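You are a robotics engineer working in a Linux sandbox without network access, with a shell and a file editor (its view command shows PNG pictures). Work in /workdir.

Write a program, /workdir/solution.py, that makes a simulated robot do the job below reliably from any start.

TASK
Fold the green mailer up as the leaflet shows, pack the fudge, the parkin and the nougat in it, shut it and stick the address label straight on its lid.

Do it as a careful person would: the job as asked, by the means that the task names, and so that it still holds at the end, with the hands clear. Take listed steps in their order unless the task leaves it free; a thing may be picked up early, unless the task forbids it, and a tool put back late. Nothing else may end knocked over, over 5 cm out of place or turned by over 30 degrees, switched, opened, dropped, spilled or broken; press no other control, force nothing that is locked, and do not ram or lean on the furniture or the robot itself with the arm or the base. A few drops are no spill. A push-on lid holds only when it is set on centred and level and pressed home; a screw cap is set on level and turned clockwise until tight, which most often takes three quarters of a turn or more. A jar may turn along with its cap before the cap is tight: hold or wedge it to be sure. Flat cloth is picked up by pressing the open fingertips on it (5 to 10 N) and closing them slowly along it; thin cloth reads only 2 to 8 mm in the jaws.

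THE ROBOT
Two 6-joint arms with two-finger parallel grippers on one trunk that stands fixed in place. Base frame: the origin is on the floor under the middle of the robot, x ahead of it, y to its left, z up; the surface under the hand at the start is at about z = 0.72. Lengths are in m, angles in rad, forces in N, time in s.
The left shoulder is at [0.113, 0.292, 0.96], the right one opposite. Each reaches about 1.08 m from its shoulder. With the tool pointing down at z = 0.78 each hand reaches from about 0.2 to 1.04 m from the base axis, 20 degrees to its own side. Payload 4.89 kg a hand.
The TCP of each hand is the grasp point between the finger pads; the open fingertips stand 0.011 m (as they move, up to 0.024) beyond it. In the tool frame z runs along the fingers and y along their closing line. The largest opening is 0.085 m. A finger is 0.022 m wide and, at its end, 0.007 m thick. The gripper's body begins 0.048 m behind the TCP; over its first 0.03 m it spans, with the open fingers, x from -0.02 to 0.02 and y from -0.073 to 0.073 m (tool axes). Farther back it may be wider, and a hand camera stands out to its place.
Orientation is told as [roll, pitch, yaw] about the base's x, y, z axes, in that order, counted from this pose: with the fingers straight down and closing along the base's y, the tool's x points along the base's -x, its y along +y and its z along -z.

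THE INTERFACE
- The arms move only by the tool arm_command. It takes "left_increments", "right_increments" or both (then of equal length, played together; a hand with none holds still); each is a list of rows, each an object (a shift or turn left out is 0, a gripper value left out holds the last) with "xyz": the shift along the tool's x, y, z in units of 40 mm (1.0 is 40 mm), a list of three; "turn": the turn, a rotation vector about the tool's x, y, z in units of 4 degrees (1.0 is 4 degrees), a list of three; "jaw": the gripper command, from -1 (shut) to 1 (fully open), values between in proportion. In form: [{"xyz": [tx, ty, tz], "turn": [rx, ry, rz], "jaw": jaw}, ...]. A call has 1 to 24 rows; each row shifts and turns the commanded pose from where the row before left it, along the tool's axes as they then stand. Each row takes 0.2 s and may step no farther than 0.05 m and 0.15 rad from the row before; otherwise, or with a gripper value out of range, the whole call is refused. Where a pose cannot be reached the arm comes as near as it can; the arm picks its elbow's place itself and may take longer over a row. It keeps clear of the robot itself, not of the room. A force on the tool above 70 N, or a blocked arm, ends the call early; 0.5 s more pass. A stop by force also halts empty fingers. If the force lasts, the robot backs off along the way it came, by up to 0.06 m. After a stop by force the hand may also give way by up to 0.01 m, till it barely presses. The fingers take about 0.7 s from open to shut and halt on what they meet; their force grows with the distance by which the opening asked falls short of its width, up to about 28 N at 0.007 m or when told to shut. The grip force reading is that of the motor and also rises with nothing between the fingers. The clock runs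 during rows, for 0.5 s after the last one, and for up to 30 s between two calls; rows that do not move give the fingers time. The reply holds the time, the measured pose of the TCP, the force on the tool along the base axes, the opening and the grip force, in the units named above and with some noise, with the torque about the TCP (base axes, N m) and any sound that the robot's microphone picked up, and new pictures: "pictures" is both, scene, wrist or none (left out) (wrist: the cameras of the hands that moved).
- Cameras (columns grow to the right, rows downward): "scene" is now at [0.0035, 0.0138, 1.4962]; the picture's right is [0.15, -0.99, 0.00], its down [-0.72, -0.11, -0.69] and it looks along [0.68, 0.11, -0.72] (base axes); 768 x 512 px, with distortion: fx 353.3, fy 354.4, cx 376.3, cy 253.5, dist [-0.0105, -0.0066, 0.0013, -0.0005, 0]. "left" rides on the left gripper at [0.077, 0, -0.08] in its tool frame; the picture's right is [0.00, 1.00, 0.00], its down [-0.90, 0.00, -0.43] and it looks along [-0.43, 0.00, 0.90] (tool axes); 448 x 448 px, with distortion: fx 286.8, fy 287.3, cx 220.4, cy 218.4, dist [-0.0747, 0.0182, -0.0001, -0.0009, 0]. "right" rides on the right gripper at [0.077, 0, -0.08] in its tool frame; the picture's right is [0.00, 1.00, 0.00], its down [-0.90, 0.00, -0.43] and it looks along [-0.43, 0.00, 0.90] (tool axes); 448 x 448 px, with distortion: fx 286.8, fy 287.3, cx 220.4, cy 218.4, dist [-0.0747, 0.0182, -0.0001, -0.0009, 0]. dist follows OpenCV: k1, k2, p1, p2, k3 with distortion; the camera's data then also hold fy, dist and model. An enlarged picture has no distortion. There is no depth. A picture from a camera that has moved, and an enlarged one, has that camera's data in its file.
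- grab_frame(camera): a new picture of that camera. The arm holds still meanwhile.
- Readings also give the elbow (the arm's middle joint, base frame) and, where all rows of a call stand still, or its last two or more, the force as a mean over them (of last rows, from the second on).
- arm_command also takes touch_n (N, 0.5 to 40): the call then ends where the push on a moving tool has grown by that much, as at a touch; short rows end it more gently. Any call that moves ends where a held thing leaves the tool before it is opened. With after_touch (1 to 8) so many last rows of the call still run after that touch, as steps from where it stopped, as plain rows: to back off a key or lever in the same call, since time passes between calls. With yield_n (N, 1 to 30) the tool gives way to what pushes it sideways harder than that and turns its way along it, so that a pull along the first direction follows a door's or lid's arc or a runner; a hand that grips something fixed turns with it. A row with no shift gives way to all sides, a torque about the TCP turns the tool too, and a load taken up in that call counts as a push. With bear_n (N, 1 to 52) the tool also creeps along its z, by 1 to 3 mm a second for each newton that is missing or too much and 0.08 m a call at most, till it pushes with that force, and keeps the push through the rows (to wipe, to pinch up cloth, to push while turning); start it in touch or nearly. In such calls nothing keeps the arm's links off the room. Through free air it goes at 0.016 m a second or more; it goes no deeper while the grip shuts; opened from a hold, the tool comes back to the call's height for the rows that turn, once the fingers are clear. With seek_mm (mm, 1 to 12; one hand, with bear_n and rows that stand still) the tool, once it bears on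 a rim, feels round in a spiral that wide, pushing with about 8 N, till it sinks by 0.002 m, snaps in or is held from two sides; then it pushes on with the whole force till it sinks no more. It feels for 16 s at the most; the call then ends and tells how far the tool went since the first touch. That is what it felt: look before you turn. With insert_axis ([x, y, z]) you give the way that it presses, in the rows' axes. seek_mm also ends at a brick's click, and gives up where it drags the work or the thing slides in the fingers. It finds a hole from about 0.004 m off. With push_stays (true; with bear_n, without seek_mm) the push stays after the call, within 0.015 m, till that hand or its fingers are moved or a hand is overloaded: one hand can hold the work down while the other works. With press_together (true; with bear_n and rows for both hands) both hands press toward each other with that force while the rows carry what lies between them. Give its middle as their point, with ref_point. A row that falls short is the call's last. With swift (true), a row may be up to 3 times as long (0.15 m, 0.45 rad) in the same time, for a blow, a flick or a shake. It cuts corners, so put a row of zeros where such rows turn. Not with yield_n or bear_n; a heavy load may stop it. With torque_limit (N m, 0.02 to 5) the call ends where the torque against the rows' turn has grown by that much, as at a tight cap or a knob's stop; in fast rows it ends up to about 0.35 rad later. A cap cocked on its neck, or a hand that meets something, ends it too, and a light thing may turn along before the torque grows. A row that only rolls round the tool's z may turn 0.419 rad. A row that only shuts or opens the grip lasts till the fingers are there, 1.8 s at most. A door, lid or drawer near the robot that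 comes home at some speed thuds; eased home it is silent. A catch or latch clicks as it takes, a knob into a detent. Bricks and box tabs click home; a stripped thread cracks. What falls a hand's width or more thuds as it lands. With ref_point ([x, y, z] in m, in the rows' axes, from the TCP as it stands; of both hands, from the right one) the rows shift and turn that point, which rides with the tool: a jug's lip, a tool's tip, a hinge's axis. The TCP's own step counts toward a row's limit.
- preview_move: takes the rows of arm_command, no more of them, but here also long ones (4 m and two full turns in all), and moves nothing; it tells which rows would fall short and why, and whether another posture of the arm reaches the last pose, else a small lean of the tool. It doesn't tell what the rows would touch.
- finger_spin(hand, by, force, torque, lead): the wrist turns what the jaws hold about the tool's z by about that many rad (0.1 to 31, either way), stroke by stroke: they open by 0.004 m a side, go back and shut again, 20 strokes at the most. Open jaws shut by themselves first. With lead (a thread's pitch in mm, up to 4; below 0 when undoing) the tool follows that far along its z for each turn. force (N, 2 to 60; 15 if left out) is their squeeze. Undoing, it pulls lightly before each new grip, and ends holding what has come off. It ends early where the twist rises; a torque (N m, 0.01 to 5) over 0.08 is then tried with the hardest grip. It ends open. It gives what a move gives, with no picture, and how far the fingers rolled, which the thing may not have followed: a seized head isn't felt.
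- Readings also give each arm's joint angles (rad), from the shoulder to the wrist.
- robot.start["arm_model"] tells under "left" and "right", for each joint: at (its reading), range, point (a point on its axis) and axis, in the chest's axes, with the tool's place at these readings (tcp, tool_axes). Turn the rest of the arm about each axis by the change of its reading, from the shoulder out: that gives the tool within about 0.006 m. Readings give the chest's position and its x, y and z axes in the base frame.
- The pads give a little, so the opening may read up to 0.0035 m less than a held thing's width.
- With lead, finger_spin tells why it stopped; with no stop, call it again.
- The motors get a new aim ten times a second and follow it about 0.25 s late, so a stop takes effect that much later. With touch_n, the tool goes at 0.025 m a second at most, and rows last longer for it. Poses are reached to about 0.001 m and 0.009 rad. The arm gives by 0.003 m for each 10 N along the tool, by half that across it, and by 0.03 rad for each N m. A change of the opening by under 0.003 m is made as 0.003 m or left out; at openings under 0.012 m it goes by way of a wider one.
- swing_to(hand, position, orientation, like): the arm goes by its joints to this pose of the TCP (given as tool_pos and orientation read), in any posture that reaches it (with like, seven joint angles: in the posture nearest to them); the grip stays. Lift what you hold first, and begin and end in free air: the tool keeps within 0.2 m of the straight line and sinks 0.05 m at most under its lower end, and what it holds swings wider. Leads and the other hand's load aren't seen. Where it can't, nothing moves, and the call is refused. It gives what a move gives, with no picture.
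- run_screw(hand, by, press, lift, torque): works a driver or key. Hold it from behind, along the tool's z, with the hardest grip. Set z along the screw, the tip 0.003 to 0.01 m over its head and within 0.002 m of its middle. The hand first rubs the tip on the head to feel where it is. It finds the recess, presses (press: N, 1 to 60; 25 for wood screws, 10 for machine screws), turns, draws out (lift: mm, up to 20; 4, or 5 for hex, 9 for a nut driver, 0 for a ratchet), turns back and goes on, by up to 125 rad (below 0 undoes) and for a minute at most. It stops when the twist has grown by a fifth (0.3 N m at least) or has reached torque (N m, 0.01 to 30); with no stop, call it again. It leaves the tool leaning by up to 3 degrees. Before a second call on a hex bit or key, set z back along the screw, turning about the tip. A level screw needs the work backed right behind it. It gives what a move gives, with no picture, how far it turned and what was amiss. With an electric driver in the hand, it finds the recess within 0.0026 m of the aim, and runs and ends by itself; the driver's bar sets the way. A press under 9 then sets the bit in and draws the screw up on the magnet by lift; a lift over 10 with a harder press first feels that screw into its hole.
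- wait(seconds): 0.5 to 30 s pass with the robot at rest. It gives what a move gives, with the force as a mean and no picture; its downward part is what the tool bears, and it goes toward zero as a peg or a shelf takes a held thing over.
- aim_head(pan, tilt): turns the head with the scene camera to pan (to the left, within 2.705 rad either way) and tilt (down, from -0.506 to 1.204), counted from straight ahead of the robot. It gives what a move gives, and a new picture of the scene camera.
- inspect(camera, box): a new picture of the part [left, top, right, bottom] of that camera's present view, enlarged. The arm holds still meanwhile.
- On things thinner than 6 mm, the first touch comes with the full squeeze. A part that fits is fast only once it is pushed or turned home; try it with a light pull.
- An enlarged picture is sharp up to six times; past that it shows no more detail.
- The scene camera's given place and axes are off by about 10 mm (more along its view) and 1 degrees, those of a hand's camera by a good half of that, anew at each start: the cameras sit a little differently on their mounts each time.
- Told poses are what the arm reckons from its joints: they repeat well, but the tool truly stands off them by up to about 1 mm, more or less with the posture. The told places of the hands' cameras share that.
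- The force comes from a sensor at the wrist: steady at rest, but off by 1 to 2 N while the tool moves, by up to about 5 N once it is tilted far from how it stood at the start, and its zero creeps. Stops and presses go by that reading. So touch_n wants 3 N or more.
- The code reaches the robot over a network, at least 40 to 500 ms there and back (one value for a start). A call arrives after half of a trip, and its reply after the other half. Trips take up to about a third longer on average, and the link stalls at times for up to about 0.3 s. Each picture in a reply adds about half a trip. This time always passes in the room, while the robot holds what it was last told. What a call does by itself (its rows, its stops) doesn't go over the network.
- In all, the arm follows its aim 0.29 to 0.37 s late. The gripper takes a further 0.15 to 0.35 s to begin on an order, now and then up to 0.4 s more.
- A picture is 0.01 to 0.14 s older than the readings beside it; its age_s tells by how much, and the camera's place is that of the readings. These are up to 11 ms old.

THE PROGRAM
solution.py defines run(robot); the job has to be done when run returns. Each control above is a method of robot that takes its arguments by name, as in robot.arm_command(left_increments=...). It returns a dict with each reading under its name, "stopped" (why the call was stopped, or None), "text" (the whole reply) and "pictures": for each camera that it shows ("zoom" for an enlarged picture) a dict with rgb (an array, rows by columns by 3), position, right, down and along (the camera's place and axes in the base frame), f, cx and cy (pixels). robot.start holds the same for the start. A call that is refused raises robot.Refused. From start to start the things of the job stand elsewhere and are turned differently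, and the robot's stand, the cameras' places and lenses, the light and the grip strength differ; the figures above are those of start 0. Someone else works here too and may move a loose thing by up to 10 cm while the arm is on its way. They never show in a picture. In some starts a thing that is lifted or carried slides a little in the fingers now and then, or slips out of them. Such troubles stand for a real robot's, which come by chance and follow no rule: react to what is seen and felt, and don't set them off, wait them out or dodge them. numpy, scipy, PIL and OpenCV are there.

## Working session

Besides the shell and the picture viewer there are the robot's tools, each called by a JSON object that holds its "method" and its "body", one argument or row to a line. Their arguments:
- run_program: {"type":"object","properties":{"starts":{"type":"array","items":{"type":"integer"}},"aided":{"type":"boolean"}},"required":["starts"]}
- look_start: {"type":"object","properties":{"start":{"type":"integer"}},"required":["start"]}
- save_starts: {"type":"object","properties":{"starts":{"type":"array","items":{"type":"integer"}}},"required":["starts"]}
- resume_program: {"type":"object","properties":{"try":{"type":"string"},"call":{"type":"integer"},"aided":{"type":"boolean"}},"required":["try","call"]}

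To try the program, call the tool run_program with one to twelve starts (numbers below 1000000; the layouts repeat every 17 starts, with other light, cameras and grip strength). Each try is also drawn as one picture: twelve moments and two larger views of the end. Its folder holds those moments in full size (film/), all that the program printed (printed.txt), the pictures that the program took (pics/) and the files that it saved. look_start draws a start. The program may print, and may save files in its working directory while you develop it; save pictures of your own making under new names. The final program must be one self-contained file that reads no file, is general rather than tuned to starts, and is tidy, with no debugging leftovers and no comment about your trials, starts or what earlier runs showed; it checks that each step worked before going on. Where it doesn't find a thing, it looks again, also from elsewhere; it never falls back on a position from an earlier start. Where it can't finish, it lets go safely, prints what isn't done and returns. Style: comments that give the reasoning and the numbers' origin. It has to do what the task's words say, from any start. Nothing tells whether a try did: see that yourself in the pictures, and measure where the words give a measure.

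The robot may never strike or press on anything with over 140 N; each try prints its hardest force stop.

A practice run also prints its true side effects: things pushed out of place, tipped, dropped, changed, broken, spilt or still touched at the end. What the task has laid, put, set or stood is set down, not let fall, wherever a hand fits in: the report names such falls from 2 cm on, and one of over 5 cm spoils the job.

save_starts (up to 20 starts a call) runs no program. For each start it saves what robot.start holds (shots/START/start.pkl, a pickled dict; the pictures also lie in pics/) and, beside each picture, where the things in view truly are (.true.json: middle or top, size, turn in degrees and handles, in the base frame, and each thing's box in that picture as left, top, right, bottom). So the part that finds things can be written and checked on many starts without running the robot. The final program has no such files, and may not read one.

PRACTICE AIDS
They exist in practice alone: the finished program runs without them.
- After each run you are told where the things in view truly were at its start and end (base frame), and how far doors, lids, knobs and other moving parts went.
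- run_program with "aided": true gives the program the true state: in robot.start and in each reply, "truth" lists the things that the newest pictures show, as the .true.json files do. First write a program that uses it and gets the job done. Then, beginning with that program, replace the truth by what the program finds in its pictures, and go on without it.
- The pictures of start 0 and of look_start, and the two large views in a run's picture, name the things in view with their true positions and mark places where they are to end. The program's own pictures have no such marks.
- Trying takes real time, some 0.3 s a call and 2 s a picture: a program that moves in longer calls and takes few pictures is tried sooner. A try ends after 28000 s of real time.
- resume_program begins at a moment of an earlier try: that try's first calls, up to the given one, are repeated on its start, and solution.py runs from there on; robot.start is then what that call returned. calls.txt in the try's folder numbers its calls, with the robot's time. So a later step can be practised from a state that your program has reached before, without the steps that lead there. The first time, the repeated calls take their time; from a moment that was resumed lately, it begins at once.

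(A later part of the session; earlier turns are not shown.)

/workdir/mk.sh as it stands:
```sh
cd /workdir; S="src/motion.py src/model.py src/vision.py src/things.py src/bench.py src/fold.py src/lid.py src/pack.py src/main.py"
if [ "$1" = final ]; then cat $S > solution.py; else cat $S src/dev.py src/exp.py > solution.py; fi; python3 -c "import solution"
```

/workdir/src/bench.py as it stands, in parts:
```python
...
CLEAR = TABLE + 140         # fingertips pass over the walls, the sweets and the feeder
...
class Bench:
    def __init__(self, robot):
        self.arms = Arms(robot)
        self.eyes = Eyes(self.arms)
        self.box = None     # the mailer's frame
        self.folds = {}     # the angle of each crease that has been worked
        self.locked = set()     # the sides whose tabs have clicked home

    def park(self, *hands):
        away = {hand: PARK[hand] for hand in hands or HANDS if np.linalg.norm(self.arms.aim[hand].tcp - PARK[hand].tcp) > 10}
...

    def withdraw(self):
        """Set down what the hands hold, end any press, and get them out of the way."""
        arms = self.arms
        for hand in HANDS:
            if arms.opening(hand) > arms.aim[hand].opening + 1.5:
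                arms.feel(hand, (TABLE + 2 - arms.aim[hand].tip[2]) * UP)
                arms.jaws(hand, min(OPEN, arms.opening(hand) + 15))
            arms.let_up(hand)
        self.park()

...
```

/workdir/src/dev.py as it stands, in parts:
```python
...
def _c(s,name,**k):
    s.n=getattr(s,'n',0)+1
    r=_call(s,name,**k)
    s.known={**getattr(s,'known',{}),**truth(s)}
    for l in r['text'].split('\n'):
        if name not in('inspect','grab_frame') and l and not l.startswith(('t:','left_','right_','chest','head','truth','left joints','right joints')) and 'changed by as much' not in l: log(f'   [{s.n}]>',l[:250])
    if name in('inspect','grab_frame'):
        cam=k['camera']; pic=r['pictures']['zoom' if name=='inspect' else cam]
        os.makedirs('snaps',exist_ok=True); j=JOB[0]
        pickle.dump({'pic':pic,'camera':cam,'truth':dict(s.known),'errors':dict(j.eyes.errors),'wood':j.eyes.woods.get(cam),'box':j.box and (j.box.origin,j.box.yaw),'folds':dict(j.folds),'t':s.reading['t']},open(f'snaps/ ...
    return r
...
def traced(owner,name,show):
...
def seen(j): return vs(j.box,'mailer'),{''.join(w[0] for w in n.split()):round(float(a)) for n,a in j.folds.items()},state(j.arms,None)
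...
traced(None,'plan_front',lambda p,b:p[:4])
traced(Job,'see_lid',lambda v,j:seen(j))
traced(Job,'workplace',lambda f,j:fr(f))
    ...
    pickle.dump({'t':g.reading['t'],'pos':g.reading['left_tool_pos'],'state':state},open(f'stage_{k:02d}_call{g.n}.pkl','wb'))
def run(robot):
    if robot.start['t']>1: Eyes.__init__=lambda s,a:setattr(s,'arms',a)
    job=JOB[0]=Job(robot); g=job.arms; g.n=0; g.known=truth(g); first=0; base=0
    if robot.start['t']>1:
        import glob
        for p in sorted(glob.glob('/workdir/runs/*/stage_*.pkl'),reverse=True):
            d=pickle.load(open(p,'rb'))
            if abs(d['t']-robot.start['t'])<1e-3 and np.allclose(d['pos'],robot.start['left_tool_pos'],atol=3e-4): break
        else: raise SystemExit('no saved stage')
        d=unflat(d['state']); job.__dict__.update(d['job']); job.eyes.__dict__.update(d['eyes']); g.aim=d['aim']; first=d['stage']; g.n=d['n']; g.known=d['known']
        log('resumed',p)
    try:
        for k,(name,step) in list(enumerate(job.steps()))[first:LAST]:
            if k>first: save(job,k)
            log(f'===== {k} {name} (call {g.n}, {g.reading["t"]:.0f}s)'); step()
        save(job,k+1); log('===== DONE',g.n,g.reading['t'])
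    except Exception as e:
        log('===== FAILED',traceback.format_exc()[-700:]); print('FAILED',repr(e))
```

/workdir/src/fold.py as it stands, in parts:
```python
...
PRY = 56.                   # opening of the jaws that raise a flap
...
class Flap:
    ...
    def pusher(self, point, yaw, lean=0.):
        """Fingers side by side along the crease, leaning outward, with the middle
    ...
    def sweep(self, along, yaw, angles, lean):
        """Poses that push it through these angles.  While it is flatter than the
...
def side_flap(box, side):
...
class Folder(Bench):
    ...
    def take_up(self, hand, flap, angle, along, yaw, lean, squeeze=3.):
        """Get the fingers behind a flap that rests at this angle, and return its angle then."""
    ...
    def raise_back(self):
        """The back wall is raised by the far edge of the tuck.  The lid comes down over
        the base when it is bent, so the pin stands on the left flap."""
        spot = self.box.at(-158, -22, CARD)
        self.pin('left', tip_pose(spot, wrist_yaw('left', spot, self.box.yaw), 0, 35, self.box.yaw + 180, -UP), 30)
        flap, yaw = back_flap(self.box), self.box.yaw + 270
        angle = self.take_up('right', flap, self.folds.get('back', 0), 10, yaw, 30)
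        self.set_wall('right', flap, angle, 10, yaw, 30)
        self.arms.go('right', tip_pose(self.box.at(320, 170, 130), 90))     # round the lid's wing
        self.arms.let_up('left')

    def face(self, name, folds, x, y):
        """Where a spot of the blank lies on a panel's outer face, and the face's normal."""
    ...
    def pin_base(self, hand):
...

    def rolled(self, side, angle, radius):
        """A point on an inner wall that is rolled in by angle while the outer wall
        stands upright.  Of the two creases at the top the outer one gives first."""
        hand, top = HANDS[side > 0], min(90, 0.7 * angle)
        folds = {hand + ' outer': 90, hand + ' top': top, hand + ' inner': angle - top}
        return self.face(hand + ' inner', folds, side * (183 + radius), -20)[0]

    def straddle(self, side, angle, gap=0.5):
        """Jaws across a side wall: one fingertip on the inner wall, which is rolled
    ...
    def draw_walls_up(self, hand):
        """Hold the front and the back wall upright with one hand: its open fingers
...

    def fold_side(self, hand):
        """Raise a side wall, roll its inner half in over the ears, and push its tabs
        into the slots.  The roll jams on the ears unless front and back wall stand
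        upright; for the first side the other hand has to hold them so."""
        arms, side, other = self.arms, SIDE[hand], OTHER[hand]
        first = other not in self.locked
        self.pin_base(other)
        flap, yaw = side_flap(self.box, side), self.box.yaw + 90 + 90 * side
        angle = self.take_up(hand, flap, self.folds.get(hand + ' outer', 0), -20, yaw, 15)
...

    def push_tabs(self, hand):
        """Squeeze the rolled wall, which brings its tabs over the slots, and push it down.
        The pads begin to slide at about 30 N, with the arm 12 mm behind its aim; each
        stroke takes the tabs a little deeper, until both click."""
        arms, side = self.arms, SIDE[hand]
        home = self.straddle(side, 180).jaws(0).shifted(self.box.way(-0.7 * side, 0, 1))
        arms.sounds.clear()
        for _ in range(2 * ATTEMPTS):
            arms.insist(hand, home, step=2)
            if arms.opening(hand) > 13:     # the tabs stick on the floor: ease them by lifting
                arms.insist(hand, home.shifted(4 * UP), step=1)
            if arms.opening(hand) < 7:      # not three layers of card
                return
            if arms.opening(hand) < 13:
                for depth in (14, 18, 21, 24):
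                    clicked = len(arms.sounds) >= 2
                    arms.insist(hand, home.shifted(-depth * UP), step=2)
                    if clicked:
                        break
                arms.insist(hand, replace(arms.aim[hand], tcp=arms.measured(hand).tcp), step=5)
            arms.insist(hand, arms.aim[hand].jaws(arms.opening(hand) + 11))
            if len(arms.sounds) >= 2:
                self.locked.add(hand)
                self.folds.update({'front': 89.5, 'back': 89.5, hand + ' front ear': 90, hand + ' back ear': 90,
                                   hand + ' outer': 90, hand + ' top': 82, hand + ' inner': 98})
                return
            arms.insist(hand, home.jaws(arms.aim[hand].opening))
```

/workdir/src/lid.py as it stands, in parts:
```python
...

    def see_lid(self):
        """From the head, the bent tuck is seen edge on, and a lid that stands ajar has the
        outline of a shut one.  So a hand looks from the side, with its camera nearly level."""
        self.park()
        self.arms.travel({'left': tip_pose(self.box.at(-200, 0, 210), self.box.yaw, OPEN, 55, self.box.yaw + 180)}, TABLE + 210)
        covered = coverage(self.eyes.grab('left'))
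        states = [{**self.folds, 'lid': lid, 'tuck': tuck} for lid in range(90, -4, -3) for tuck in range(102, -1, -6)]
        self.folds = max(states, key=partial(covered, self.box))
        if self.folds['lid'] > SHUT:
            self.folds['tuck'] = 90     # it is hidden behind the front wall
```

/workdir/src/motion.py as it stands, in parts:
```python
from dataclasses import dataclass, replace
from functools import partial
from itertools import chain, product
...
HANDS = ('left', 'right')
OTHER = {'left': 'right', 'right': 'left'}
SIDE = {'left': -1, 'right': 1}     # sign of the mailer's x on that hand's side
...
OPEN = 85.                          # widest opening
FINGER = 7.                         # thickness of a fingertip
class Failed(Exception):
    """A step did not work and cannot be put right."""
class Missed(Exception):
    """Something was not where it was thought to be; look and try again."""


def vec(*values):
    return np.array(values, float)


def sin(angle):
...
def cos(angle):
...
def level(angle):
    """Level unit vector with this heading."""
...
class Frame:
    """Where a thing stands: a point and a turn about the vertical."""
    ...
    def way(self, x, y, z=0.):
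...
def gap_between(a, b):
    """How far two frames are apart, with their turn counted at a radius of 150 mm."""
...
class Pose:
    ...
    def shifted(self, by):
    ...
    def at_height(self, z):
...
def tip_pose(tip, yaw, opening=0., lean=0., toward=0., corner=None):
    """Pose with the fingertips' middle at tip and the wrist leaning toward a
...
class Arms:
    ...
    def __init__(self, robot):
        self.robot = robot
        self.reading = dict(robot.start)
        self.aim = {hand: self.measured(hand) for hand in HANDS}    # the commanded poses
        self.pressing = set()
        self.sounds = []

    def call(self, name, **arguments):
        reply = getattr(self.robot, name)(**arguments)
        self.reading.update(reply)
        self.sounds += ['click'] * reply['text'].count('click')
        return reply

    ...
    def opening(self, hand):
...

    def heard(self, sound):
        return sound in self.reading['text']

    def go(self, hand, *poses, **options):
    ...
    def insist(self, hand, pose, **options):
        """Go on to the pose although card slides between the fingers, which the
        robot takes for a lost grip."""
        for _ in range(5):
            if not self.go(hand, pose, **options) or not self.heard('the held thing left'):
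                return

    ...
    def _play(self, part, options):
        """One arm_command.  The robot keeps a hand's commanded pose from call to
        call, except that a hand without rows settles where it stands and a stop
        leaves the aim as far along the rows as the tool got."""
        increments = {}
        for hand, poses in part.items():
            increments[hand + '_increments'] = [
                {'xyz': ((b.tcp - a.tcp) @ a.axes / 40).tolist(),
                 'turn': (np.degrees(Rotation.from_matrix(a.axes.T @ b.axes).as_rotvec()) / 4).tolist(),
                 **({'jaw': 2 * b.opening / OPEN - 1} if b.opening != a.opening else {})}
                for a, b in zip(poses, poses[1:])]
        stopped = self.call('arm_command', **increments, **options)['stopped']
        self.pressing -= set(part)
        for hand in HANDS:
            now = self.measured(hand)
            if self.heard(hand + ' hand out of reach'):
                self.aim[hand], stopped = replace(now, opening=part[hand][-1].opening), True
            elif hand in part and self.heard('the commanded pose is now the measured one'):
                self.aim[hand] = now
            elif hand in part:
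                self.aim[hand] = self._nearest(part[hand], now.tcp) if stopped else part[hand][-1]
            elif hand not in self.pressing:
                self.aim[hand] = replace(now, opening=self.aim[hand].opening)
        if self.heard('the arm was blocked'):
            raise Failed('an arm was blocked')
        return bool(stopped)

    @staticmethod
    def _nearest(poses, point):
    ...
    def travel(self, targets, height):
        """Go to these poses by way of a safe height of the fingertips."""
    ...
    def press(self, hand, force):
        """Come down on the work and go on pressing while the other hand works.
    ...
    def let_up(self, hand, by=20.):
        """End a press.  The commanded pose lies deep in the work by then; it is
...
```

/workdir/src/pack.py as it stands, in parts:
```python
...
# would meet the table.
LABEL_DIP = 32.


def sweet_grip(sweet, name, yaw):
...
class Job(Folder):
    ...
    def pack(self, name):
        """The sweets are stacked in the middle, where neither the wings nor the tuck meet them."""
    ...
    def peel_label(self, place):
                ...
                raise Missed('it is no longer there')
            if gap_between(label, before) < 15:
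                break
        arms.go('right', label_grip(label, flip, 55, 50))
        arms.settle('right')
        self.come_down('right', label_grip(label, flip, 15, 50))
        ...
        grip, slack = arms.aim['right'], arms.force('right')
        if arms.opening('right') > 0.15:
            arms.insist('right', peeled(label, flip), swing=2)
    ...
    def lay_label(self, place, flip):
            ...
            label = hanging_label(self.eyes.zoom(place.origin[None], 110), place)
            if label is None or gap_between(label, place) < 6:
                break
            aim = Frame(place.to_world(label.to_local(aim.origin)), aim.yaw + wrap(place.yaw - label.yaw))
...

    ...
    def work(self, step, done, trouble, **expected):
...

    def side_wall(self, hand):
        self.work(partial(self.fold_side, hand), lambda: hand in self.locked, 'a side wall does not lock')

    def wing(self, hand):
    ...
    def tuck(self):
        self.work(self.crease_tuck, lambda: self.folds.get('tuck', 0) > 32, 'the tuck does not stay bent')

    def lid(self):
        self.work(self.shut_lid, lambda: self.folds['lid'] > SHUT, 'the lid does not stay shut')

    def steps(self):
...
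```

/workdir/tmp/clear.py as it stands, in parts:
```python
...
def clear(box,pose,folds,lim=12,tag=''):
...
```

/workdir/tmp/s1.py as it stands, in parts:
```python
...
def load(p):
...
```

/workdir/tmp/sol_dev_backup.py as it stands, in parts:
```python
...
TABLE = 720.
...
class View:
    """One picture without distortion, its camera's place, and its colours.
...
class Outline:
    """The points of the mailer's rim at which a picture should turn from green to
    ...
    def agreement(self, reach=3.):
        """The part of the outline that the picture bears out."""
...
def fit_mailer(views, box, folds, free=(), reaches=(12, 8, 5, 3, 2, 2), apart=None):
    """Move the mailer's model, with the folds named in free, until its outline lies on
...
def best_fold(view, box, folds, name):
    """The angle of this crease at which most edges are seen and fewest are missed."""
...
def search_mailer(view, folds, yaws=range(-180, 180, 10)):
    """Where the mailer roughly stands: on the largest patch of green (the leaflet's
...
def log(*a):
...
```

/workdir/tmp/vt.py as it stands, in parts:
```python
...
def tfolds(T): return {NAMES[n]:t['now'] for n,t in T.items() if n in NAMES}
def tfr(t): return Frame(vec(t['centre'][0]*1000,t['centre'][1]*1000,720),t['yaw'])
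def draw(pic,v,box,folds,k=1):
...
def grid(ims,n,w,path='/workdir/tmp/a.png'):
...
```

```bash
cd /workdir; grep -A12 '^\[230 ' runs/052_start28/log.txt | grep -v 'stops so far' | cut -c1-420; ls runs/052_start28/snaps | tail -12; grep -l 'a side wall does not lock\|did not find the' runs/05*/log.txt; cat tmp/vt.py | head -40; cat tmp/sn.py
```

```text
[230 520s] insist<let_up<fold_side |r [45.2 -0.9 37. ] e=[ 0.4 0.5 11.7] F=[0.9 0. 0. ] o=0.0 fw=88 lbe=87 lfe=87 liw=56 low=63 lwt=57 rfe=90 riw=97 row=90 rwt=82 box=[12. 4. 4.],1.7,1
[231 524s] travel<park<see |l [-515.5 -86.4 300.2] e=[ 0. -0.2 0.2] F=[-0.2 -0.7 -1.3] o=0.0 |r [524.6 -73.4 299.8] e=[ 0.3 1.1 -0.2] F=[-0. 0.4 0.1] o=0.0 box=[22. 5. 1.],0.7,0
[236 529s] travel<look_down<overviews |l [-299. 165.1 341.9] e=[-0.6 -1.1 1.9] F=[-0.7 -0.6 -1. ] o=85.3 lbe=86 lfe=86 liw=56 low=51 lwt=58 box=[22. 5. 1.],0.7,0
[238 532s] travel<park<overviews |l [-516.3 -86.9 300.9] e=[-0.8 -0.7 0.9] F=[-0.1 -0.2 -1.4] o=0.0 box=[22. 5. 1.],0.7,0
[241 537s] travel<look_down<overviews |r [303.4 172.6 340.5] e=[ 1.8 -0.4 0.5] F=[ 0.8 -0.1 0.2] o=85.3 bw=88 rbe=90 rfe=90 riw=98 row=90 rwt=82 box=[22. 5. 1.],0.7,0
[243 540s] travel<park<overviews |r [525.3 -75.3 299.8] e=[ 0.8 -0.9 -0.2] F=[ 0.3 0.4 -0.3] o=0.0 box=[22. 5. 1.],0.7,0
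!! see: Failed the mailer is not to be seen
===== FAILED l(self.fold_side, hand), lambda: hand in self.locked, 'a side wall does not lock')
198_zoom-picture-check_scene.pkl
203_zoom-picture-check_scene.pkl
232_zoom-picture-see_scene.pkl
233_grab-overviews-see_scene.pkl
234_zoom-picture-see_scene.pkl
235_zoom-picture-see_scene.pkl
237_grab-look_down-overviews_left.pkl
239_zoom-picture-see_scene.pkl
240_zoom-picture-see_scene.pkl
242_grab-look_down-overviews_right.pkl
244_zoom-picture-see_scene.pkl
245_zoom-picture-see_scene.pkl
runs/051_start23/log.txt
runs/052_start19/log.txt
runs/052_start22/log.txt
runs/052_start28/log.txt
runs/052_start31/log.txt
import pickle,cv2,numpy as np,json,sys,time
sys.path.insert(0,'/workdir')
from solution import *
NAMES={'front wall':'front','back wall':'back','lid':'lid','tuck flap':'tuck'}
for h in HANDS: NAMES.update({f'{h} outer wall':f'{h} outer',f'{h} wall top':f'{h} top',f'{h} inner wall':f'{h} inner',f'{h} front ear':f'{h} front ear',f'{h} back ear':f'{h} back ear',f'{h} lid wing':f'{h} wing'})
def tfolds(T): return {NAMES[n]:t['now'] for n,t in T.items() if n in NAMES}
def tfr(t): return Frame(vec(t['centre'][0]*1000,t['centre'][1]*1000,720),t['yaw'])
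def draw(pic,v,box,folds,k=1):
    rgb=pic['rgb']
    if 'dist' in pic: rgb=cv2.undistort(rgb,np.array([[pic['f'],0,pic['cx']],[0,pic['fy'],pic['cy']],[0,0,1]]),np.array(pic['dist']),None,np.array([[pic['f'],0,pic['cx']],[0,pic['f'],pic['cy']],[0,0,1]]))
    im=cv2.resize(rgb[:,:,::-1],None,fx=k,fy=k,interpolation=cv2.INTER_CUBIC)
    o=Outline(v,box,folds); m=o.matched()
    for p,c,n,f in zip(o.pixels,m,o.normals,o.off if len(m) else []):
        q=(p+.5)*k-.5
        cv2.circle(im,tuple(np.int32(q*16)),20,(255,255,0) if c>.5 else (0,0,255),-1,cv2.LINE_AA,4)
        if c>.5: cv2.line(im,tuple(np.int32(q*16)),tuple(np.int32((q+n*f*k*8)*16)),(255,255,255),1,cv2.LINE_AA,4)
    return im
def grid(ims,n,w,path='/workdir/tmp/a.png'):
    h=max(int(i.shape[0]*w/i.shape[1]) for i in ims); out=[]
    for i in ims:
        r=cv2.resize(i,(w,int(i.shape[0]*w/i.shape[1])),interpolation=cv2.INTER_AREA); c=np.zeros((h,w,3),np.uint8); c[:len(r)]=r; out.append(c)
    while len(out)%n: out.append(out[0]*0)
    cv2.imwrite(path,np.vstack([np.hstack(out[i:i+n]) for i in range(0,len(out),n)]))
# sn.py RUN_START n w call call ... -> tmp/a.png
import sys,glob,pickle,cv2,numpy as np
r,s=sys.argv[1].split('_'); n,w=int(sys.argv[2]),int(sys.argv[3]); ims=[]
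for c in sys.argv[4:]:
    for p in sorted(glob.glob(f'/workdir/runs/{r}_start{s}/snaps/{int(c):03d}_*')):
        d=pickle.load(open(p,'rb')); im=d['pic']['rgb'][:,:,::-1].copy()
        im=cv2.resize(im,(w,int(im.shape[0]*w/im.shape[1])),interpolation=cv2.INTER_AREA if w<im.shape[1] else cv2.INTER_CUBIC)
        cv2.putText(im,p.split('/')[-1][:-4][:40],(3,14),0,.45,(0,0,255),1); ims.append(im)
h=max(i.shape[0] for i in ims); ims=[np.vstack([i,np.zeros((h-len(i),w,3),np.uint8)]) for i in ims]
while len(ims)%n: ims.append(ims[0]*0)
cv2.imwrite('/workdir/tmp/a.png',np.vstack([np.hstack(ims[i:i+n]) for i in range(0,len(ims),n)]))
```

```bash
cd /workdir; python3 - <<'E'
import re
def sub(path,old,new,n=1):
    s=open(path).read(); assert s.count(old)==n,(path,old,s.count(old)); open(path,'w').write(s.replace(old,new))
m='src/motion.py'
sub(m,'''from dataclasses import dataclass, replace
''','''"""Fold the green mailer, pack three sweets in it, shut it and label it.

The order is the leaflet's: front and back wall, ears, side walls, the sweets, wings
and tuck, lid, label.  The mailer is modelled as stiff panels on hinges.  Before each
step that model is fitted to a picture, and the hands' paths are worked out from it:
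one hand pins the mailer while the other bends a flap.  After each step the program
looks again, and repeats the step if it did not work.
"""
from contextlib import suppress
from dataclasses import dataclass, replace
''')
sub(m,'''    """Something was not where it was thought to be; look and try again."""
''','''    """Something was not where it was thought to be; look and try again."""


class Overloaded(Missed):
    """The robot stopped a move by force, which also ends any press."""
''')
sub(m,'''        self.pressing = set()
        self.sounds = []
''','''        self.asked = dict.fromkeys(HANDS, OPEN)     # the last order to each hand's jaws
        self.pressing = set()
        self.clicks = 0
''')
sub(m,'''        self.sounds += ['click'] * reply['text'].count('click')
''','''        self.clicks += reply['text'].count('click')
''')
sub(m,'''    def heard(self, sound):
        return sound in self.reading['text']
''','''    def holds(self, hand):
        return self.opening(hand) > self.asked[hand] + 1.5

    def told(self, words):
        return words in self.reading['text']
''')
s=open(m).read().replace('self.heard(','self.told('); open(m,'w').write(s)
sub(m,'''        self.pressing -= set(part)
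''','''        self.asked.update({hand: poses[-1].opening for hand, poses in part.items()})
        overloaded = self.told('the force on the tool passed its limit')
        self.pressing -= set(HANDS if overloaded else part)
''')
sub(m,'''            raise Failed('an arm was blocked')
''','''            raise Failed('an arm was blocked')
        if overloaded:
            raise Overloaded('a hand was overloaded')
''')
b='src/bench.py'
sub(b,'''        self.locked = set()     # the sides whose tabs have clicked home
''','''        self.locked = set()     # the sides whose tabs have clicked home
        self.loose = {}     # where the creases of a side that is under way would spring back to
''')
sub(b,"if arms.opening(hand) > arms.aim[hand].opening + 1.5:","if arms.holds(hand):")
sub(b,'''        self.park()
        hoped = {**self.folds, **expected}
''','''        self.park()
        expected.update(self.loose)
        hoped = {**self.folds, **expected}
''')
f='src/fold.py'
sub(f,'''    def rolled(self, side, angle, radius):
        """A point on an inner wall that is rolled in by angle while the outer wall
        stands upright.  Of the two creases at the top the outer one gives first."""
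        hand, top = HANDS[side > 0], min(90, 0.7 * angle)
        folds = {hand + ' outer': 90, hand + ' top': top, hand + ' inner': angle - top}
''','''    def rolled(self, side, angle, radius, outer=90.):
        """A point on an inner wall that is rolled in by angle while the outer wall is
        raised by outer.  Of the two creases at the top the outer one gives first."""
        hand, top = HANDS[side > 0], min(90, 0.7 * angle)
        folds = {hand + ' outer': outer, hand + ' top': top, hand + ' inner': angle - top}
''')
s=open(f).read()
a=s.index('    def fold_side(self, hand):'); e=s.index('    def push_tabs(self, hand):')
s=s[:a]+'''    def raise_side(self, hand, first):
        """Raise a side flap, begin to roll its inner half in, and bring the jaws across it."""
        arms, side, other = self.arms, SIDE[hand], OTHER[hand]
        self.pin_base(other)
        flap, yaw = side_flap(self.box, side), self.box.yaw + 90 + 90 * side
        angle = self.take_up(hand, flap, self.folds.get(hand + ' outer', 0), -20, yaw, 15)
        self.box = Frame(self.box.origin + flap.crease - side_flap(self.box, side).crease, self.box.yaw)
        self.loose = {hand + ' outer': 27, hand + ' top': 0}
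        if first:       # crease it and lay it back, so that it does not push the unpinned mailer away
            arms.go(hand, *flap.sweep(-20, yaw, [*steps(angle, 55, 4), *steps(55, 27, 5)], 15))
            arms.let_up(other)
            self.draw_walls_up(other)
        arms.go(hand, *flap.sweep(-20, yaw, steps(30 if first else angle, 88, 4), 15))
        arms.go(hand, *[flap.pusher(self.rolled(side, a, 60), yaw, 15 - a / 4) for a in steps(0, 60, 8)])
        # A quarter turn about the finger that lies on the card, while the jaws open fully.
        for_spin = ((spin, PRY + (OPEN - 1 - PRY) * spin / 90) for spin in steps(0, 90, 7.5)[1:])
        arms.go(hand, *[tip_pose(self.rolled(side, 60 + spin / 7.5, 62)
                                 + (11 * cos(spin) + (opening / 2 + FINGER) * sin(spin)) * flap.out,
                                 yaw - side * spin, opening) for spin, opening in for_spin])

    def regain_side(self, hand, first, outer, roll):
        """Bring the jaws across a side wall that has sprung back half rolled."""
        side = SIDE[hand]
        if first:
            self.draw_walls_up(OTHER[hand])
        else:
            self.pin_base(OTHER[hand])
        start = self.straddle(side, 84, 5).shifted(self.rolled(side, min(roll, 174 - outer), 63, outer) - self.rolled(side, 84, 63))
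        self.arms.travel({hand: start.shifted(self.box.way(12 * side, 0, 12))}, CLEAR + 40)

    def fold_side(self, hand):
        """Raise a side wall, roll its inner half in over the ears, and push its tabs
        into the slots.  The roll jams on the ears unless front and back wall stand
        upright; for the first side the other hand has to hold them so."""
        arms, side, other = self.arms, SIDE[hand], OTHER[hand]
        first = other not in self.locked
        outer, top = (self.folds.get(f'{hand} {crease}', 0) for crease in ('outer', 'top'))
        if outer + top < 90:
            self.raise_side(hand, first)
        else:
            self.regain_side(hand, first, outer, top)
        self.loose = {hand + ' outer': 51, hand + ' top': 111}      # 0.6 of upright, and of the full roll
        arms.go(hand, self.straddle(side, 84, 5), step=5, swing=4)
        if first:
            arms.insist(other, arms.aim[other].at_height(TABLE + 72))
        roll = [self.straddle(side, a, np.interp(a, (100, 145), (3, 0.5))) for a in (100, 115, 130, 145, 160, 170)]
        for pose in roll:
            arms.insist(hand, pose, step=4, swing=3)
        self.push_tabs(hand)
        for pose in roll[::-1]:
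            arms.insist(hand, pose, step=10)
        arms.insist(hand, arms.aim[hand].at_height(CLEAR))      # first: a wall that springs back clings to the fingers
        arms.let_up(other)

'''+s[e:]
open(f,'w').write(s)
sub(f,"        arms.sounds.clear()\n","")
sub(f,"clicked = len(arms.sounds) >= 2","clicked = arms.clicks >= 2")
sub(f,'''            if len(arms.sounds) >= 2:
                self.locked.add(hand)
''','''            if arms.clicks >= 2:
                self.locked.add(hand)
                self.loose = {}
''')
l='src/lid.py'
sub(l,'''        arms.let_up('left')
        self.see_lid()
''','''        arms.let_up('left')
''',2)
sub(l,'''    def see_lid(self):
        """From the head, the bent tuck is seen edge on, and a lid that stands ajar has the
        outline of a shut one.  So a hand looks from the side, with its camera nearly level."""
        self.park()
''','''    def work_lid(self, step):
        """Do a step, and find the angles of lid and tuck.  From the head, the bent tuck is
        seen edge on, and a lid that stands ajar has the outline of a shut one.  So a hand
        looks from the side, with its camera nearly level."""
        try:
            step()
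        except Overloaded:
            self.withdraw()
        self.park()
''')
p='src/pack.py'
sub(p,'''    def side_wall(self, hand):
''','''    def side_wall(self, hand):
        self.arms.clicks = 0
''')
sub(p,"self.work(self.crease_tuck, lambda: self.folds.get('tuck', 0) > 32, 'the tuck does not stay bent')","self.work(partial(self.work_lid, self.crease_tuck), lambda: self.folds.get('tuck', 0) > 32,\n                  'the tuck does not stay bent')")
sub(p,"self.work(self.shut_lid, lambda","self.work(partial(self.work_lid, self.shut_lid), lambda")
sub(p,'''            if label is None or gap_between(label, place) < 6:
''','''            if label is None and arms.opening('right') < LABEL_FELT:
                raise Failed('the label slipped from the fingers')
            if label is None or gap_between(label, place) < 6:
''')
sub(p,"if arms.opening('right') > 0.15:","if arms.opening('right') > LABEL_FELT:")
sub(p,'''LABEL_DIP = 32.
''','''LABEL_DIP = 32.
LABEL_FELT = 0.15           # shut jaws read more than this with the label between them
''')
open('src/main.py','w').write('''

def run(robot):
    job = Job(robot)
    to_do = job.steps()
    troubles = (Failed, Missed, robot.Refused)
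    try:
        while to_do:
            to_do[0][1]()
            to_do.pop(0)
    except troubles as trouble:
        print(f'Stopped: {trouble}.  Not done: ' + ', '.join(name for name, _ in to_do) + '.')
        with suppress(*troubles):
            job.withdraw()
''')
d='src/dev.py'
sub(d,"traced(Job,'see_lid',lambda v,j:seen(j))","traced(Job,'work_lid',lambda v,j,s:seen(j))")
sub(d,"and 'changed by as much' not in l:","and 'changed by as much' not in l and 'stops so far' not in l:")
E
sh mk.sh final; grep -h 'peel_label\|lay_label' runs/055_start*/log.txt | grep -o '|r.* o=[-0-9.]*' | grep -o 'o=[-0-9.]*$' | sort | uniq -c | sort -k2 | head -20; grep -n 'shut_lid<\|work_lid' runs/055_start19/log.txt | head -2; sh lg.sh 055_19 375 440 'l' | grep 'label' | cut -c1-170 | head -30
```

```text
     12 o=0.0
     16 o=0.3
     50 o=0.4
     34 o=0.5
      3 o=11.5
      4 o=11.6
      2 o=11.7
      1 o=11.8
      2 o=11.9
     11 o=12.0
      1 o=12.2
      4 o=49.9
      4 o=50.0
      2 o=50.2
     12 o=50.4
      2 o=50.5
      2 o=84.8
      2 o=85.1
      4 o=85.2
      4 o=85.3
370:[369 837s] travel<shut_lid<work |r [ 30.3 82.6 233.9] e=[ 0.2 -0.3 -0.8] F=[-0. -0.4 2. ] o=69.2 fw=90 lbe=90 lfe=90 liw=97 llw=96 low=90 lwt=83 rlw=98 tf=48 box=[ 0. -2. 1.],0.1,0
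371:[370 838s] shut_lid<work<lid |r [ 29.7 48.1 198.6] e=[-0.3 -0.4 -0.7] F=[-0.1 -0.3 2.4] o=69.2 fw=90 lbe=90 lfe=90 liw=97 llw=96 low=90 lwt=83 rlw=98 tf=49 box=[ 0. -2. 1.],0.1,0
===== 15 the label (call 395, 895s)
** [397] find_label: ('scene', ('[ 839.6 -299.2  795 ] -114.5', 'true-found [-2.6 -1.8  0 ] -0.5 tilt 0'))
[398 900s] travel<peel_label<stick_label |r [309.4 259.5 189 ] e=[ 0.4 0.6 -0 ] F=[-0.7 0.2 -0.3] o=85.1 l=90 box=[ 0 -2 1],0.3,0
** [399] find_label: ('right', ('[ 835.7 -299.3  795 ] -114.4', 'true-found [ 1.3 -1.7  0 ] -0.6 tilt 0'))
[400 903s] peel_label<stick_label |r [318.7 274.1 105.9] e=[0.6 0 0 ] F=[-0.7 0.3 -0.2] o=50.2 l=90 box=[ 0 -2 1],0.3,0
[401 906s] come_down<peel_label<stick_label |r [331.6 305.6 84.8] e=[-0.9 0.8 0 ] F=[-1.3 0.1 -0.8] o=50.2 l=90 box=[ 0 -2 1],0.3,0
[402 908s] jaws<peel_label<stick_label |r [332.9 308.6 83.6] e=[-0.8 1.1 0.5] F=[-0.9 1.7 1.8] o=0.4 l=90 box=[ 0 -2 1],0.3,0
[403 911s] insist<peel_label<stick_label |r [330.6 309.6 87.5] e=[-0.9 1 -0 ] F=[0.6 2.6 0.8] o=0.4 l=90 box=[ 0 -2 1],0.3,0
[404 913s] insist<peel_label<stick_label |r [330.3 309.9 92.1] e=[-1.2 1.4 -1.3] F=[-0.9 5 -0.6] o=0.4 l=90 box=[ 0 -2 1],0.3,0
[405 915s] insist<peel_label<stick_label |r [332.8 308 113.2] e=[-1 0.5 0.1] F=[-0.8 0.1 -0.7] o=0.4 l=90 box=[ 0 -2 1],0.3,0
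[406 916s] insist<peel_label<stick_label |r [332.7 308 163 ] e=[-1.1 0.6 0 ] F=[-0.9 0.8 -0.4] o=0.4 l=90 box=[ 0 -2 1],0.3,0
** [406] peel_label: 180
[407 922s] insist<lay_label<stick_label |r [ 53.8 -28.2 160.9] e=[-0.2 -0.2 -2.1] F=[-1.3 0 -0.2] o=0.4 l=90 box=[ 0 -2 1],0.3,0
[408 925s] insist<lay_label<stick_label |r [ 54.1 -28.2 102.4] e=[ 0.1 -0.2 -0.6] F=[-0.9 -0.2 -0.1] o=0.4 l=90 box=[ 0 -2 1],0.3,0
** [409] hanging_label: (array([2.7, 2.9, 0 ]), (-0.2))
[410 927s] insist<lay_label<stick_label |r [ 53.9 -27.7 83.4] e=[-0.1 0.3 0.4] F=[-0.4 -0.4 0.3] o=0.4 l=90 box=[ 0 -2 1],0.3,0
[411 931s] travel<lay_label<stick_label |l [ 11 17.5 100.7] e=[ 0.9 -0.5 0.7] F=[ 0.9 -1.3 0.7] o=0.0 l=90 box=[ 0 -2 1],-0.7,0
[412 932s] lay_label<stick_label |l [11.3 17.6 85.6] e=[ 1.2 -0.4 0.6] F=[ 1.1 -1.3 0.6] o=0.0 l=90 box=[ 0 -2 1],-0.7,0
[413 934s] feel<press<lay_label STOP |l [11 17.6 79.6] e=[ 0.9 -0.4 -0 ] F=[ 0.1 -0.6 0.9] o=0.0 l=90 box=[ 0 -2 1],-0.7,0
[414 935s] press<lay_label<stick_label |l [11 17.6 79.3] e=[ 0.9 -0.4 2.6] F=[-0.3 -2.3 6.9] o=0.0 l=91 box=[ 0 -2 1],-0.7,0
[415 936s] hold_down<press<lay_label |l [11.1 17.7 79.3] e=[ 1 -0.3 2.6] F=[-0 -1.9 6.5] o=0.0 l=91 box=[ 0 -2 1],-0.7,0
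[416 938s] jaws<lay_label<stick_label |r [ 53.9 -27.7 83.8] e=[ 0.1 -0.2 0.9] F=[-0.9 -0.1 1 ] o=11.8 l=91 box=[ 0 -2 1],-0.7,0
[417 940s] insist<lay_label<stick_label |r [ 53.9 -62.1 104.8] e=[-0.1 -0.3 0.7] F=[-0.5 -0.1 -0.7] o=12.2 l=91 box=[ 0 -2 1],-0.7,0
[418 942s] insist<let_up<lay_label |l [11.9 17.9 98.1] e=[ 1.8 -0.1 -0.3] F=[ 0.2 -1.4 -0.4] o=0.0 l=91 box=[ 0 -2 1],-0.7,0
[420 949s] lay_label<stick_label |l [-15.4 30.7 80.4] e=[-0.3 -0.3 -0.6] F=[ 0.3 -0.5 1.1] o=0.0 l=91 box=[ 0 -2 1],-0.7,0
[421 951s] feel<lay_label<stick_label STOP |l [-15.3 30.7 75.9] e=[-0.2 -0.3 -0 ] F=[0.2 0.6 2.1] o=0.0 l=91 box=[ 0 -2 1],-0.7,0
[422 952s] lay_label<stick_label |l [-15.4 30.7 83.2] e=[-0.3 -0.3 0.2] F=[ 0.4 -0.3 0.7] o=0.0 l=91 box=[ 0 -2 1],-0.7,0
[423 953s] lay_label<stick_label |l [-16.2 -0.7 80.4] e=[-1.1 -0.6 -0.6] F=[0.5 0.6 0.2] o=0.0 l=91 box=[ 0 -2 1],-0.7,0
[424 955s] feel<lay_label<stick_label STOP |l [-16 -0.7 74.8] e=[-0.9 -0.7 -0 ] F=[0.1 0.6 0.9] o=0.0 l=91 box=[ 0 -2 1],-0.7,0
[425 956s] lay_label<stick_label |l [-16.1 -0.5 83.2] e=[-1 -0.5 0.2] F=[ 0.1 -0 0.7] o=0.0 l=91 box=[ 0 -2 1],-0.7,0
```

```bash
cd /workdir; cat > tmp/side.py <<'E'
import sys,glob; sys.path.insert(0,'/workdir/tmp')
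from vt import *
ims=[]
for r,hand in (('052_start28','left'),('052_start22',None),('052_start31',None),('052_start19',None),('051_start23',None)):
    L=open(f'/workdir/runs/{r}/log.txt').read()
    st=[l for l in L.split('\n') if l.startswith('===== ') and 'FAILED' not in l][-1]; print(r,st)
    if 'side' not in st: continue
    hand=st.split()[3]; c0=int(st.split('call ')[1].split(',')[0])
    p=[p for p in sorted(glob.glob(f'/workdir/runs/{r}/snaps/*zoom-picture-see*')) if int(p.split('/')[-1][:3])>c0][0]
    d=pickle.load(open(p,'rb')); v=View(d['pic'],'scene',d['errors']['scene'],d['wood']); box0=Frame(*d['box']); T=d['truth']
    for loose in ({hand+' outer':51,hand+' top':111},{hand+' outer':27,hand+' top':0}):
        hoped={**d['folds'],**loose}; free=set(loose) if hand=='left' else {'front','back','lid',*loose}&set(hoped)
        for guess in (box0,search_mailer(v,hoped,box0.yaw+np.arange(-60,61,10)),search_mailer(v,d['folds'],box0.yaw+np.arange(-60,61,10))):
            box,folds=fit_mailer([v],guess,hoped,free)
            for n in loose: folds[n]=best_fold(v,box,folds,n)
            box,folds=fit_mailer([v],box,folds,free); a=Outline(v,box,folds).agreement()
            print('  ',round(a,2),(box.origin-tfr(T['mailer']).origin).round(1),round(box.yaw-T['mailer']['yaw'],1),[round(folds[n]) for n in loose],{k:round(x) for k,x in tfolds(T).items() if k.startswith(hand) and 'ear' not in k and 'wing' not in k})
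            if a>.62: break
        if loose[hand+' top']: ims.append(draw(d['pic'],v,box,folds))
grid(ims,2,600)
E
python3 tmp/side.py
```

```text
052_start28 ===== 7 the left side (call 196, 450s)
   0.92 [-0.5 -0.7  0. ] -0.2 [50, 107] {'left outer': 63, 'left top': 57, 'left inner': 56}
   0.86 [-0.5 -0.7  0. ] -0.2 [98, 92] {'left outer': 63, 'left top': 57, 'left inner': 56}
052_start22 ===== 6 the right side (call 243, 475s)
   0.99 [ 0.4 -0.1  0. ] 0.6 [89, -1] {'right inner': 98, 'right top': 82, 'right outer': 90}
   0.99 [ 0.4 -0.1  0. ] 0.6 [89, -1] {'right inner': 98, 'right top': 82, 'right outer': 90}
052_start31 ===== 7 the left side (call 201, 451s)
   0.0 [  57.1 -424.9    0. ] -11.5 [6, 111] {'left inner': 108, 'left outer': 24, 'left top': 13}
   0.24 [221.9 -24.2   0. ] -30.7 [51, 111] {'left inner': 108, 'left outer': 24, 'left top': 13}
   0.24 [221.9 -24.2   0. ] -30.7 [51, 111] {'left inner': 108, 'left outer': 24, 'left top': 13}
   0.0 [  57.1 -424.9    0. ] -11.5 [105, 0] {'left inner': 108, 'left outer': 24, 'left top': 13}
   0.17 [265.9 -61.9   0. ] -79.6 [45, 0] {'left inner': 108, 'left outer': 24, 'left top': 13}
   0.24 [221.9 -24.2   0. ] -30.7 [27, 0] {'left inner': 108, 'left outer': 24, 'left top': 13}
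052_start19 ===== 6 the right side (call 132, 339s)
   0.97 [1.3 1.  0. ] 0.4 [88, 13] {'right outer': 90, 'right top': 83, 'right inner': 97}
   0.97 [1.3 1.  0. ] 0.4 [88, 13] {'right outer': 90, 'right top': 83, 'right inner': 97}
051_start23 ===== 3 the back wall (call 65, 160s)
```

```bash
cd /workdir; python3 - <<'E'
def sub(path,old,new,n=1):
    s=open(path).read(); assert s.count(old)==n,(path,old,s.count(old)); open(path,'w').write(s.replace(old,new))
f='src/fold.py'
sub(f,"        if outer + top < 90:\n","        if outer < 70 and outer + top < 90:\n")
sub(f,'''        for_spin = ((spin, PRY + (OPEN - 1 - PRY) * spin / 90) for spin in steps(0, 90, 7.5)[1:])
        arms.go(hand, *[tip_pose(self.rolled(side, 60 + spin / 7.5, 62)
                                 + (11 * cos(spin) + (opening / 2 + FINGER) * sin(spin)) * flap.out,
                                 yaw - side * spin, opening) for spin, opening in for_spin])
''','''        turning = np.linspace((0, PRY, 60), (90, OPEN - 1, 72), 13)[1:]
        arms.go(hand, *[tip_pose(self.rolled(side, roll, 62) + (11 * cos(spin) + (opening / 2 + FINGER) * sin(spin)) * flap.out,
                                 yaw - side * spin, opening) for spin, opening, roll in turning])
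''')
E
cat > src/exp.py <<'E'
LAST=8
_pt=Folder.push_tabs; _n={'left':0,'right':0}
def _push(s,hand):
    _n[hand]+=1
    if _n[hand]==1 and hand=='right': log('## skip push'); return
    if _n[hand]==1 and hand=='left': log('## overload'); s.arms.pressing.clear(); raise Overloaded('test')
    _pt(s,hand)
Folder.push_tabs=_push
E
sh mk.sh; ls runs/055_start19/stage*
```

```text
runs/055_start19/stage_01_call16.pkl
runs/055_start19/stage_02_call45.pkl
runs/055_start19/stage_03_call69.pkl
runs/055_start19/stage_04_call94.pkl
runs/055_start19/stage_05_call113.pkl
runs/055_start19/stage_06_call132.pkl
runs/055_start19/stage_07_call181.pkl
runs/055_start19/stage_08_call222.pkl
runs/055_start19/stage_09_call255.pkl
runs/055_start19/stage_10_call288.pkl
runs/055_start19/stage_11_call309.pkl
runs/055_start19/stage_12_call324.pkl
runs/055_start19/stage_13_call339.pkl
runs/055_start19/stage_14_call361.pkl
runs/055_start19/stage_15_call395.pkl
runs/055_start19/stage_16_call449.pkl
```

{"method": "resume_program", "body": {
  "try": "055_start19",
  "call": 132,
  "aided": true
}}

```text
start 19: the program ran to its end; ended at 479 s after 56 calls; force stops 0; side effects: none; picture: runs/058_start19/film.png
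truly, at the start (base frame, m): green mailer middle [0.684, 0.034, 0.721], turned 61.0 degrees; fudge middle [0.587, 0.421, 0.728], turned -67.0 degrees; green mailer inside top [0.68, 0.036, 0.723], turned 61.0 degrees; parkin middle [0.748, 0.395, 0.728], turned 92.0 degrees; nougat middle [0.901, 0.27, 0.728], turned 143.0 degrees; address label middle [0.837, -0.301, 0.795], turned -115.0 degrees; green mailer left wall top middle [0.598, -0.124, 0.721], turned to 0.0 degrees (shut 90.0, open 0.0); green mailer left inner wall middle [0.579, -0.159, 0.721], turned to 0.0 degrees (shut 90.0, open 0.0); green mailer left outer wall middle [0.617, -0.089, 0.721], turned to 0.0 degrees (shut 90.0, open 0.0); green mailer left back ear middle [0.535, -0.032, 0.721], turned to 0.0 degrees (shut 90.0, open 0.0); green mailer left front ear middle [0.709, -0.127, 0.721], turned to -0.0 degrees (shut 90.0, open 0.0); green mailer left lid wing middle [0.451, 0.025, 0.721], turned to 0.0 degrees (shut 90.0, open 0.0); green mailer back wall middle [0.596, 0.082, 0.721], turned to -0.0 degrees (shut 90.0, open 0.0); green mailer right lid wing middle [0.566, 0.234, 0.721], turned to 0.0 degrees (shut 90.0, open 0.0); green mailer front wall middle [0.772, -0.014, 0.721], turned to 0.0 degrees (shut 90.0, open 0.0); green mailer lid middle [0.509, 0.129, 0.721], turned to -0.0 degrees (shut 90.0, open 0.0)
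truly, at the end (base frame, m): green mailer middle [0.433, -0.44, 0.784], turned -80.0 degrees; fudge middle [0.587, 0.421, 0.728], turned -67.0 degrees; green mailer inside top [0.435, -0.439, 0.781], turned -80.0 degrees; parkin middle [0.748, 0.395, 0.728], turned 92.0 degrees; nougat middle [0.901, 0.27, 0.728], turned 143.0 degrees; address label middle [0.837, -0.301, 0.795], turned -115.0 degrees; green mailer front wall middle [0.454, -0.436, 0.859], turned to 83.2 degrees (shut 90.0, open 0.0); green mailer right front ear middle [0.48, -0.537, 0.831], turned to 81.2 degrees (shut 90.0, open 0.0); green mailer right outer wall middle [0.482, -0.561, 0.79], turned to 47.2 degrees (shut 90.0, open 0.0); green mailer right inner wall middle [0.536, -0.55, 0.802], turned to 62.5 degrees (shut 90.0, open 0.0); green mailer right wall top middle [0.515, -0.581, 0.796], turned to 30.2 degrees (shut 90.0, open 0.0); green mailer left front ear middle [0.444, -0.333, 0.831], turned to 84.3 degrees (shut 90.0, open 0.0); green mailer left outer wall middle [0.409, -0.302, 0.784], turned to 1.2 degrees (shut 90.0, open 0.0); green mailer back wall middle [0.482, -0.431, 0.722], turned to 77.8 degrees (shut 90.0, open 0.0); green mailer left back ear middle [0.463, -0.33, 0.75], turned to 84.0 degrees (shut 90.0, open 0.0); green mailer left wall top middle [0.403, -0.262, 0.785], turned to 1.3 degrees (shut 90.0, open 0.0)
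truly, parts that move: green mailer left wall top turns from 90 (shut) to 0 (open) degrees: 0 at the start, 0 to 1.3 on the way, 1.3 at the end; green mailer left inner wall turns from 90 (shut) to 0 (open) degrees: 0 at the start, 0 to 0 on the way, -0 at the end; green mailer left outer wall turns from 90 (shut) to 0 (open) degrees: 0 at the start, -0.1 to 4.1 on the way, 1.2 at the end; green mailer left back ear turns from 90 (shut) to 0 (open) degrees: 0 at the start, -8.6 to 144.4 on the way, 84 at the end; green mailer left front ear turns from 90 (shut) to 0 (open) degrees: -0 at the start, -12.2 to 144.3 on the way, 84.3 at the end; green mailer left lid wing turns from 90 (shut) to 0 (open) degrees: 0 at the start, 0 to 1 on the way, 1 at the end; green mailer back wall turns from 90 (shut) to 0 (open) degrees: -0 at the start, -0 to 140.1 on the way, 77.8 at the end; green mailer right lid wing turns from 90 (shut) to 0 (open) degrees: 0 at the start, 0 to 0.4 on the way, 0.4 at the end
FAILED Failed('the mailer is not to be seen')
```

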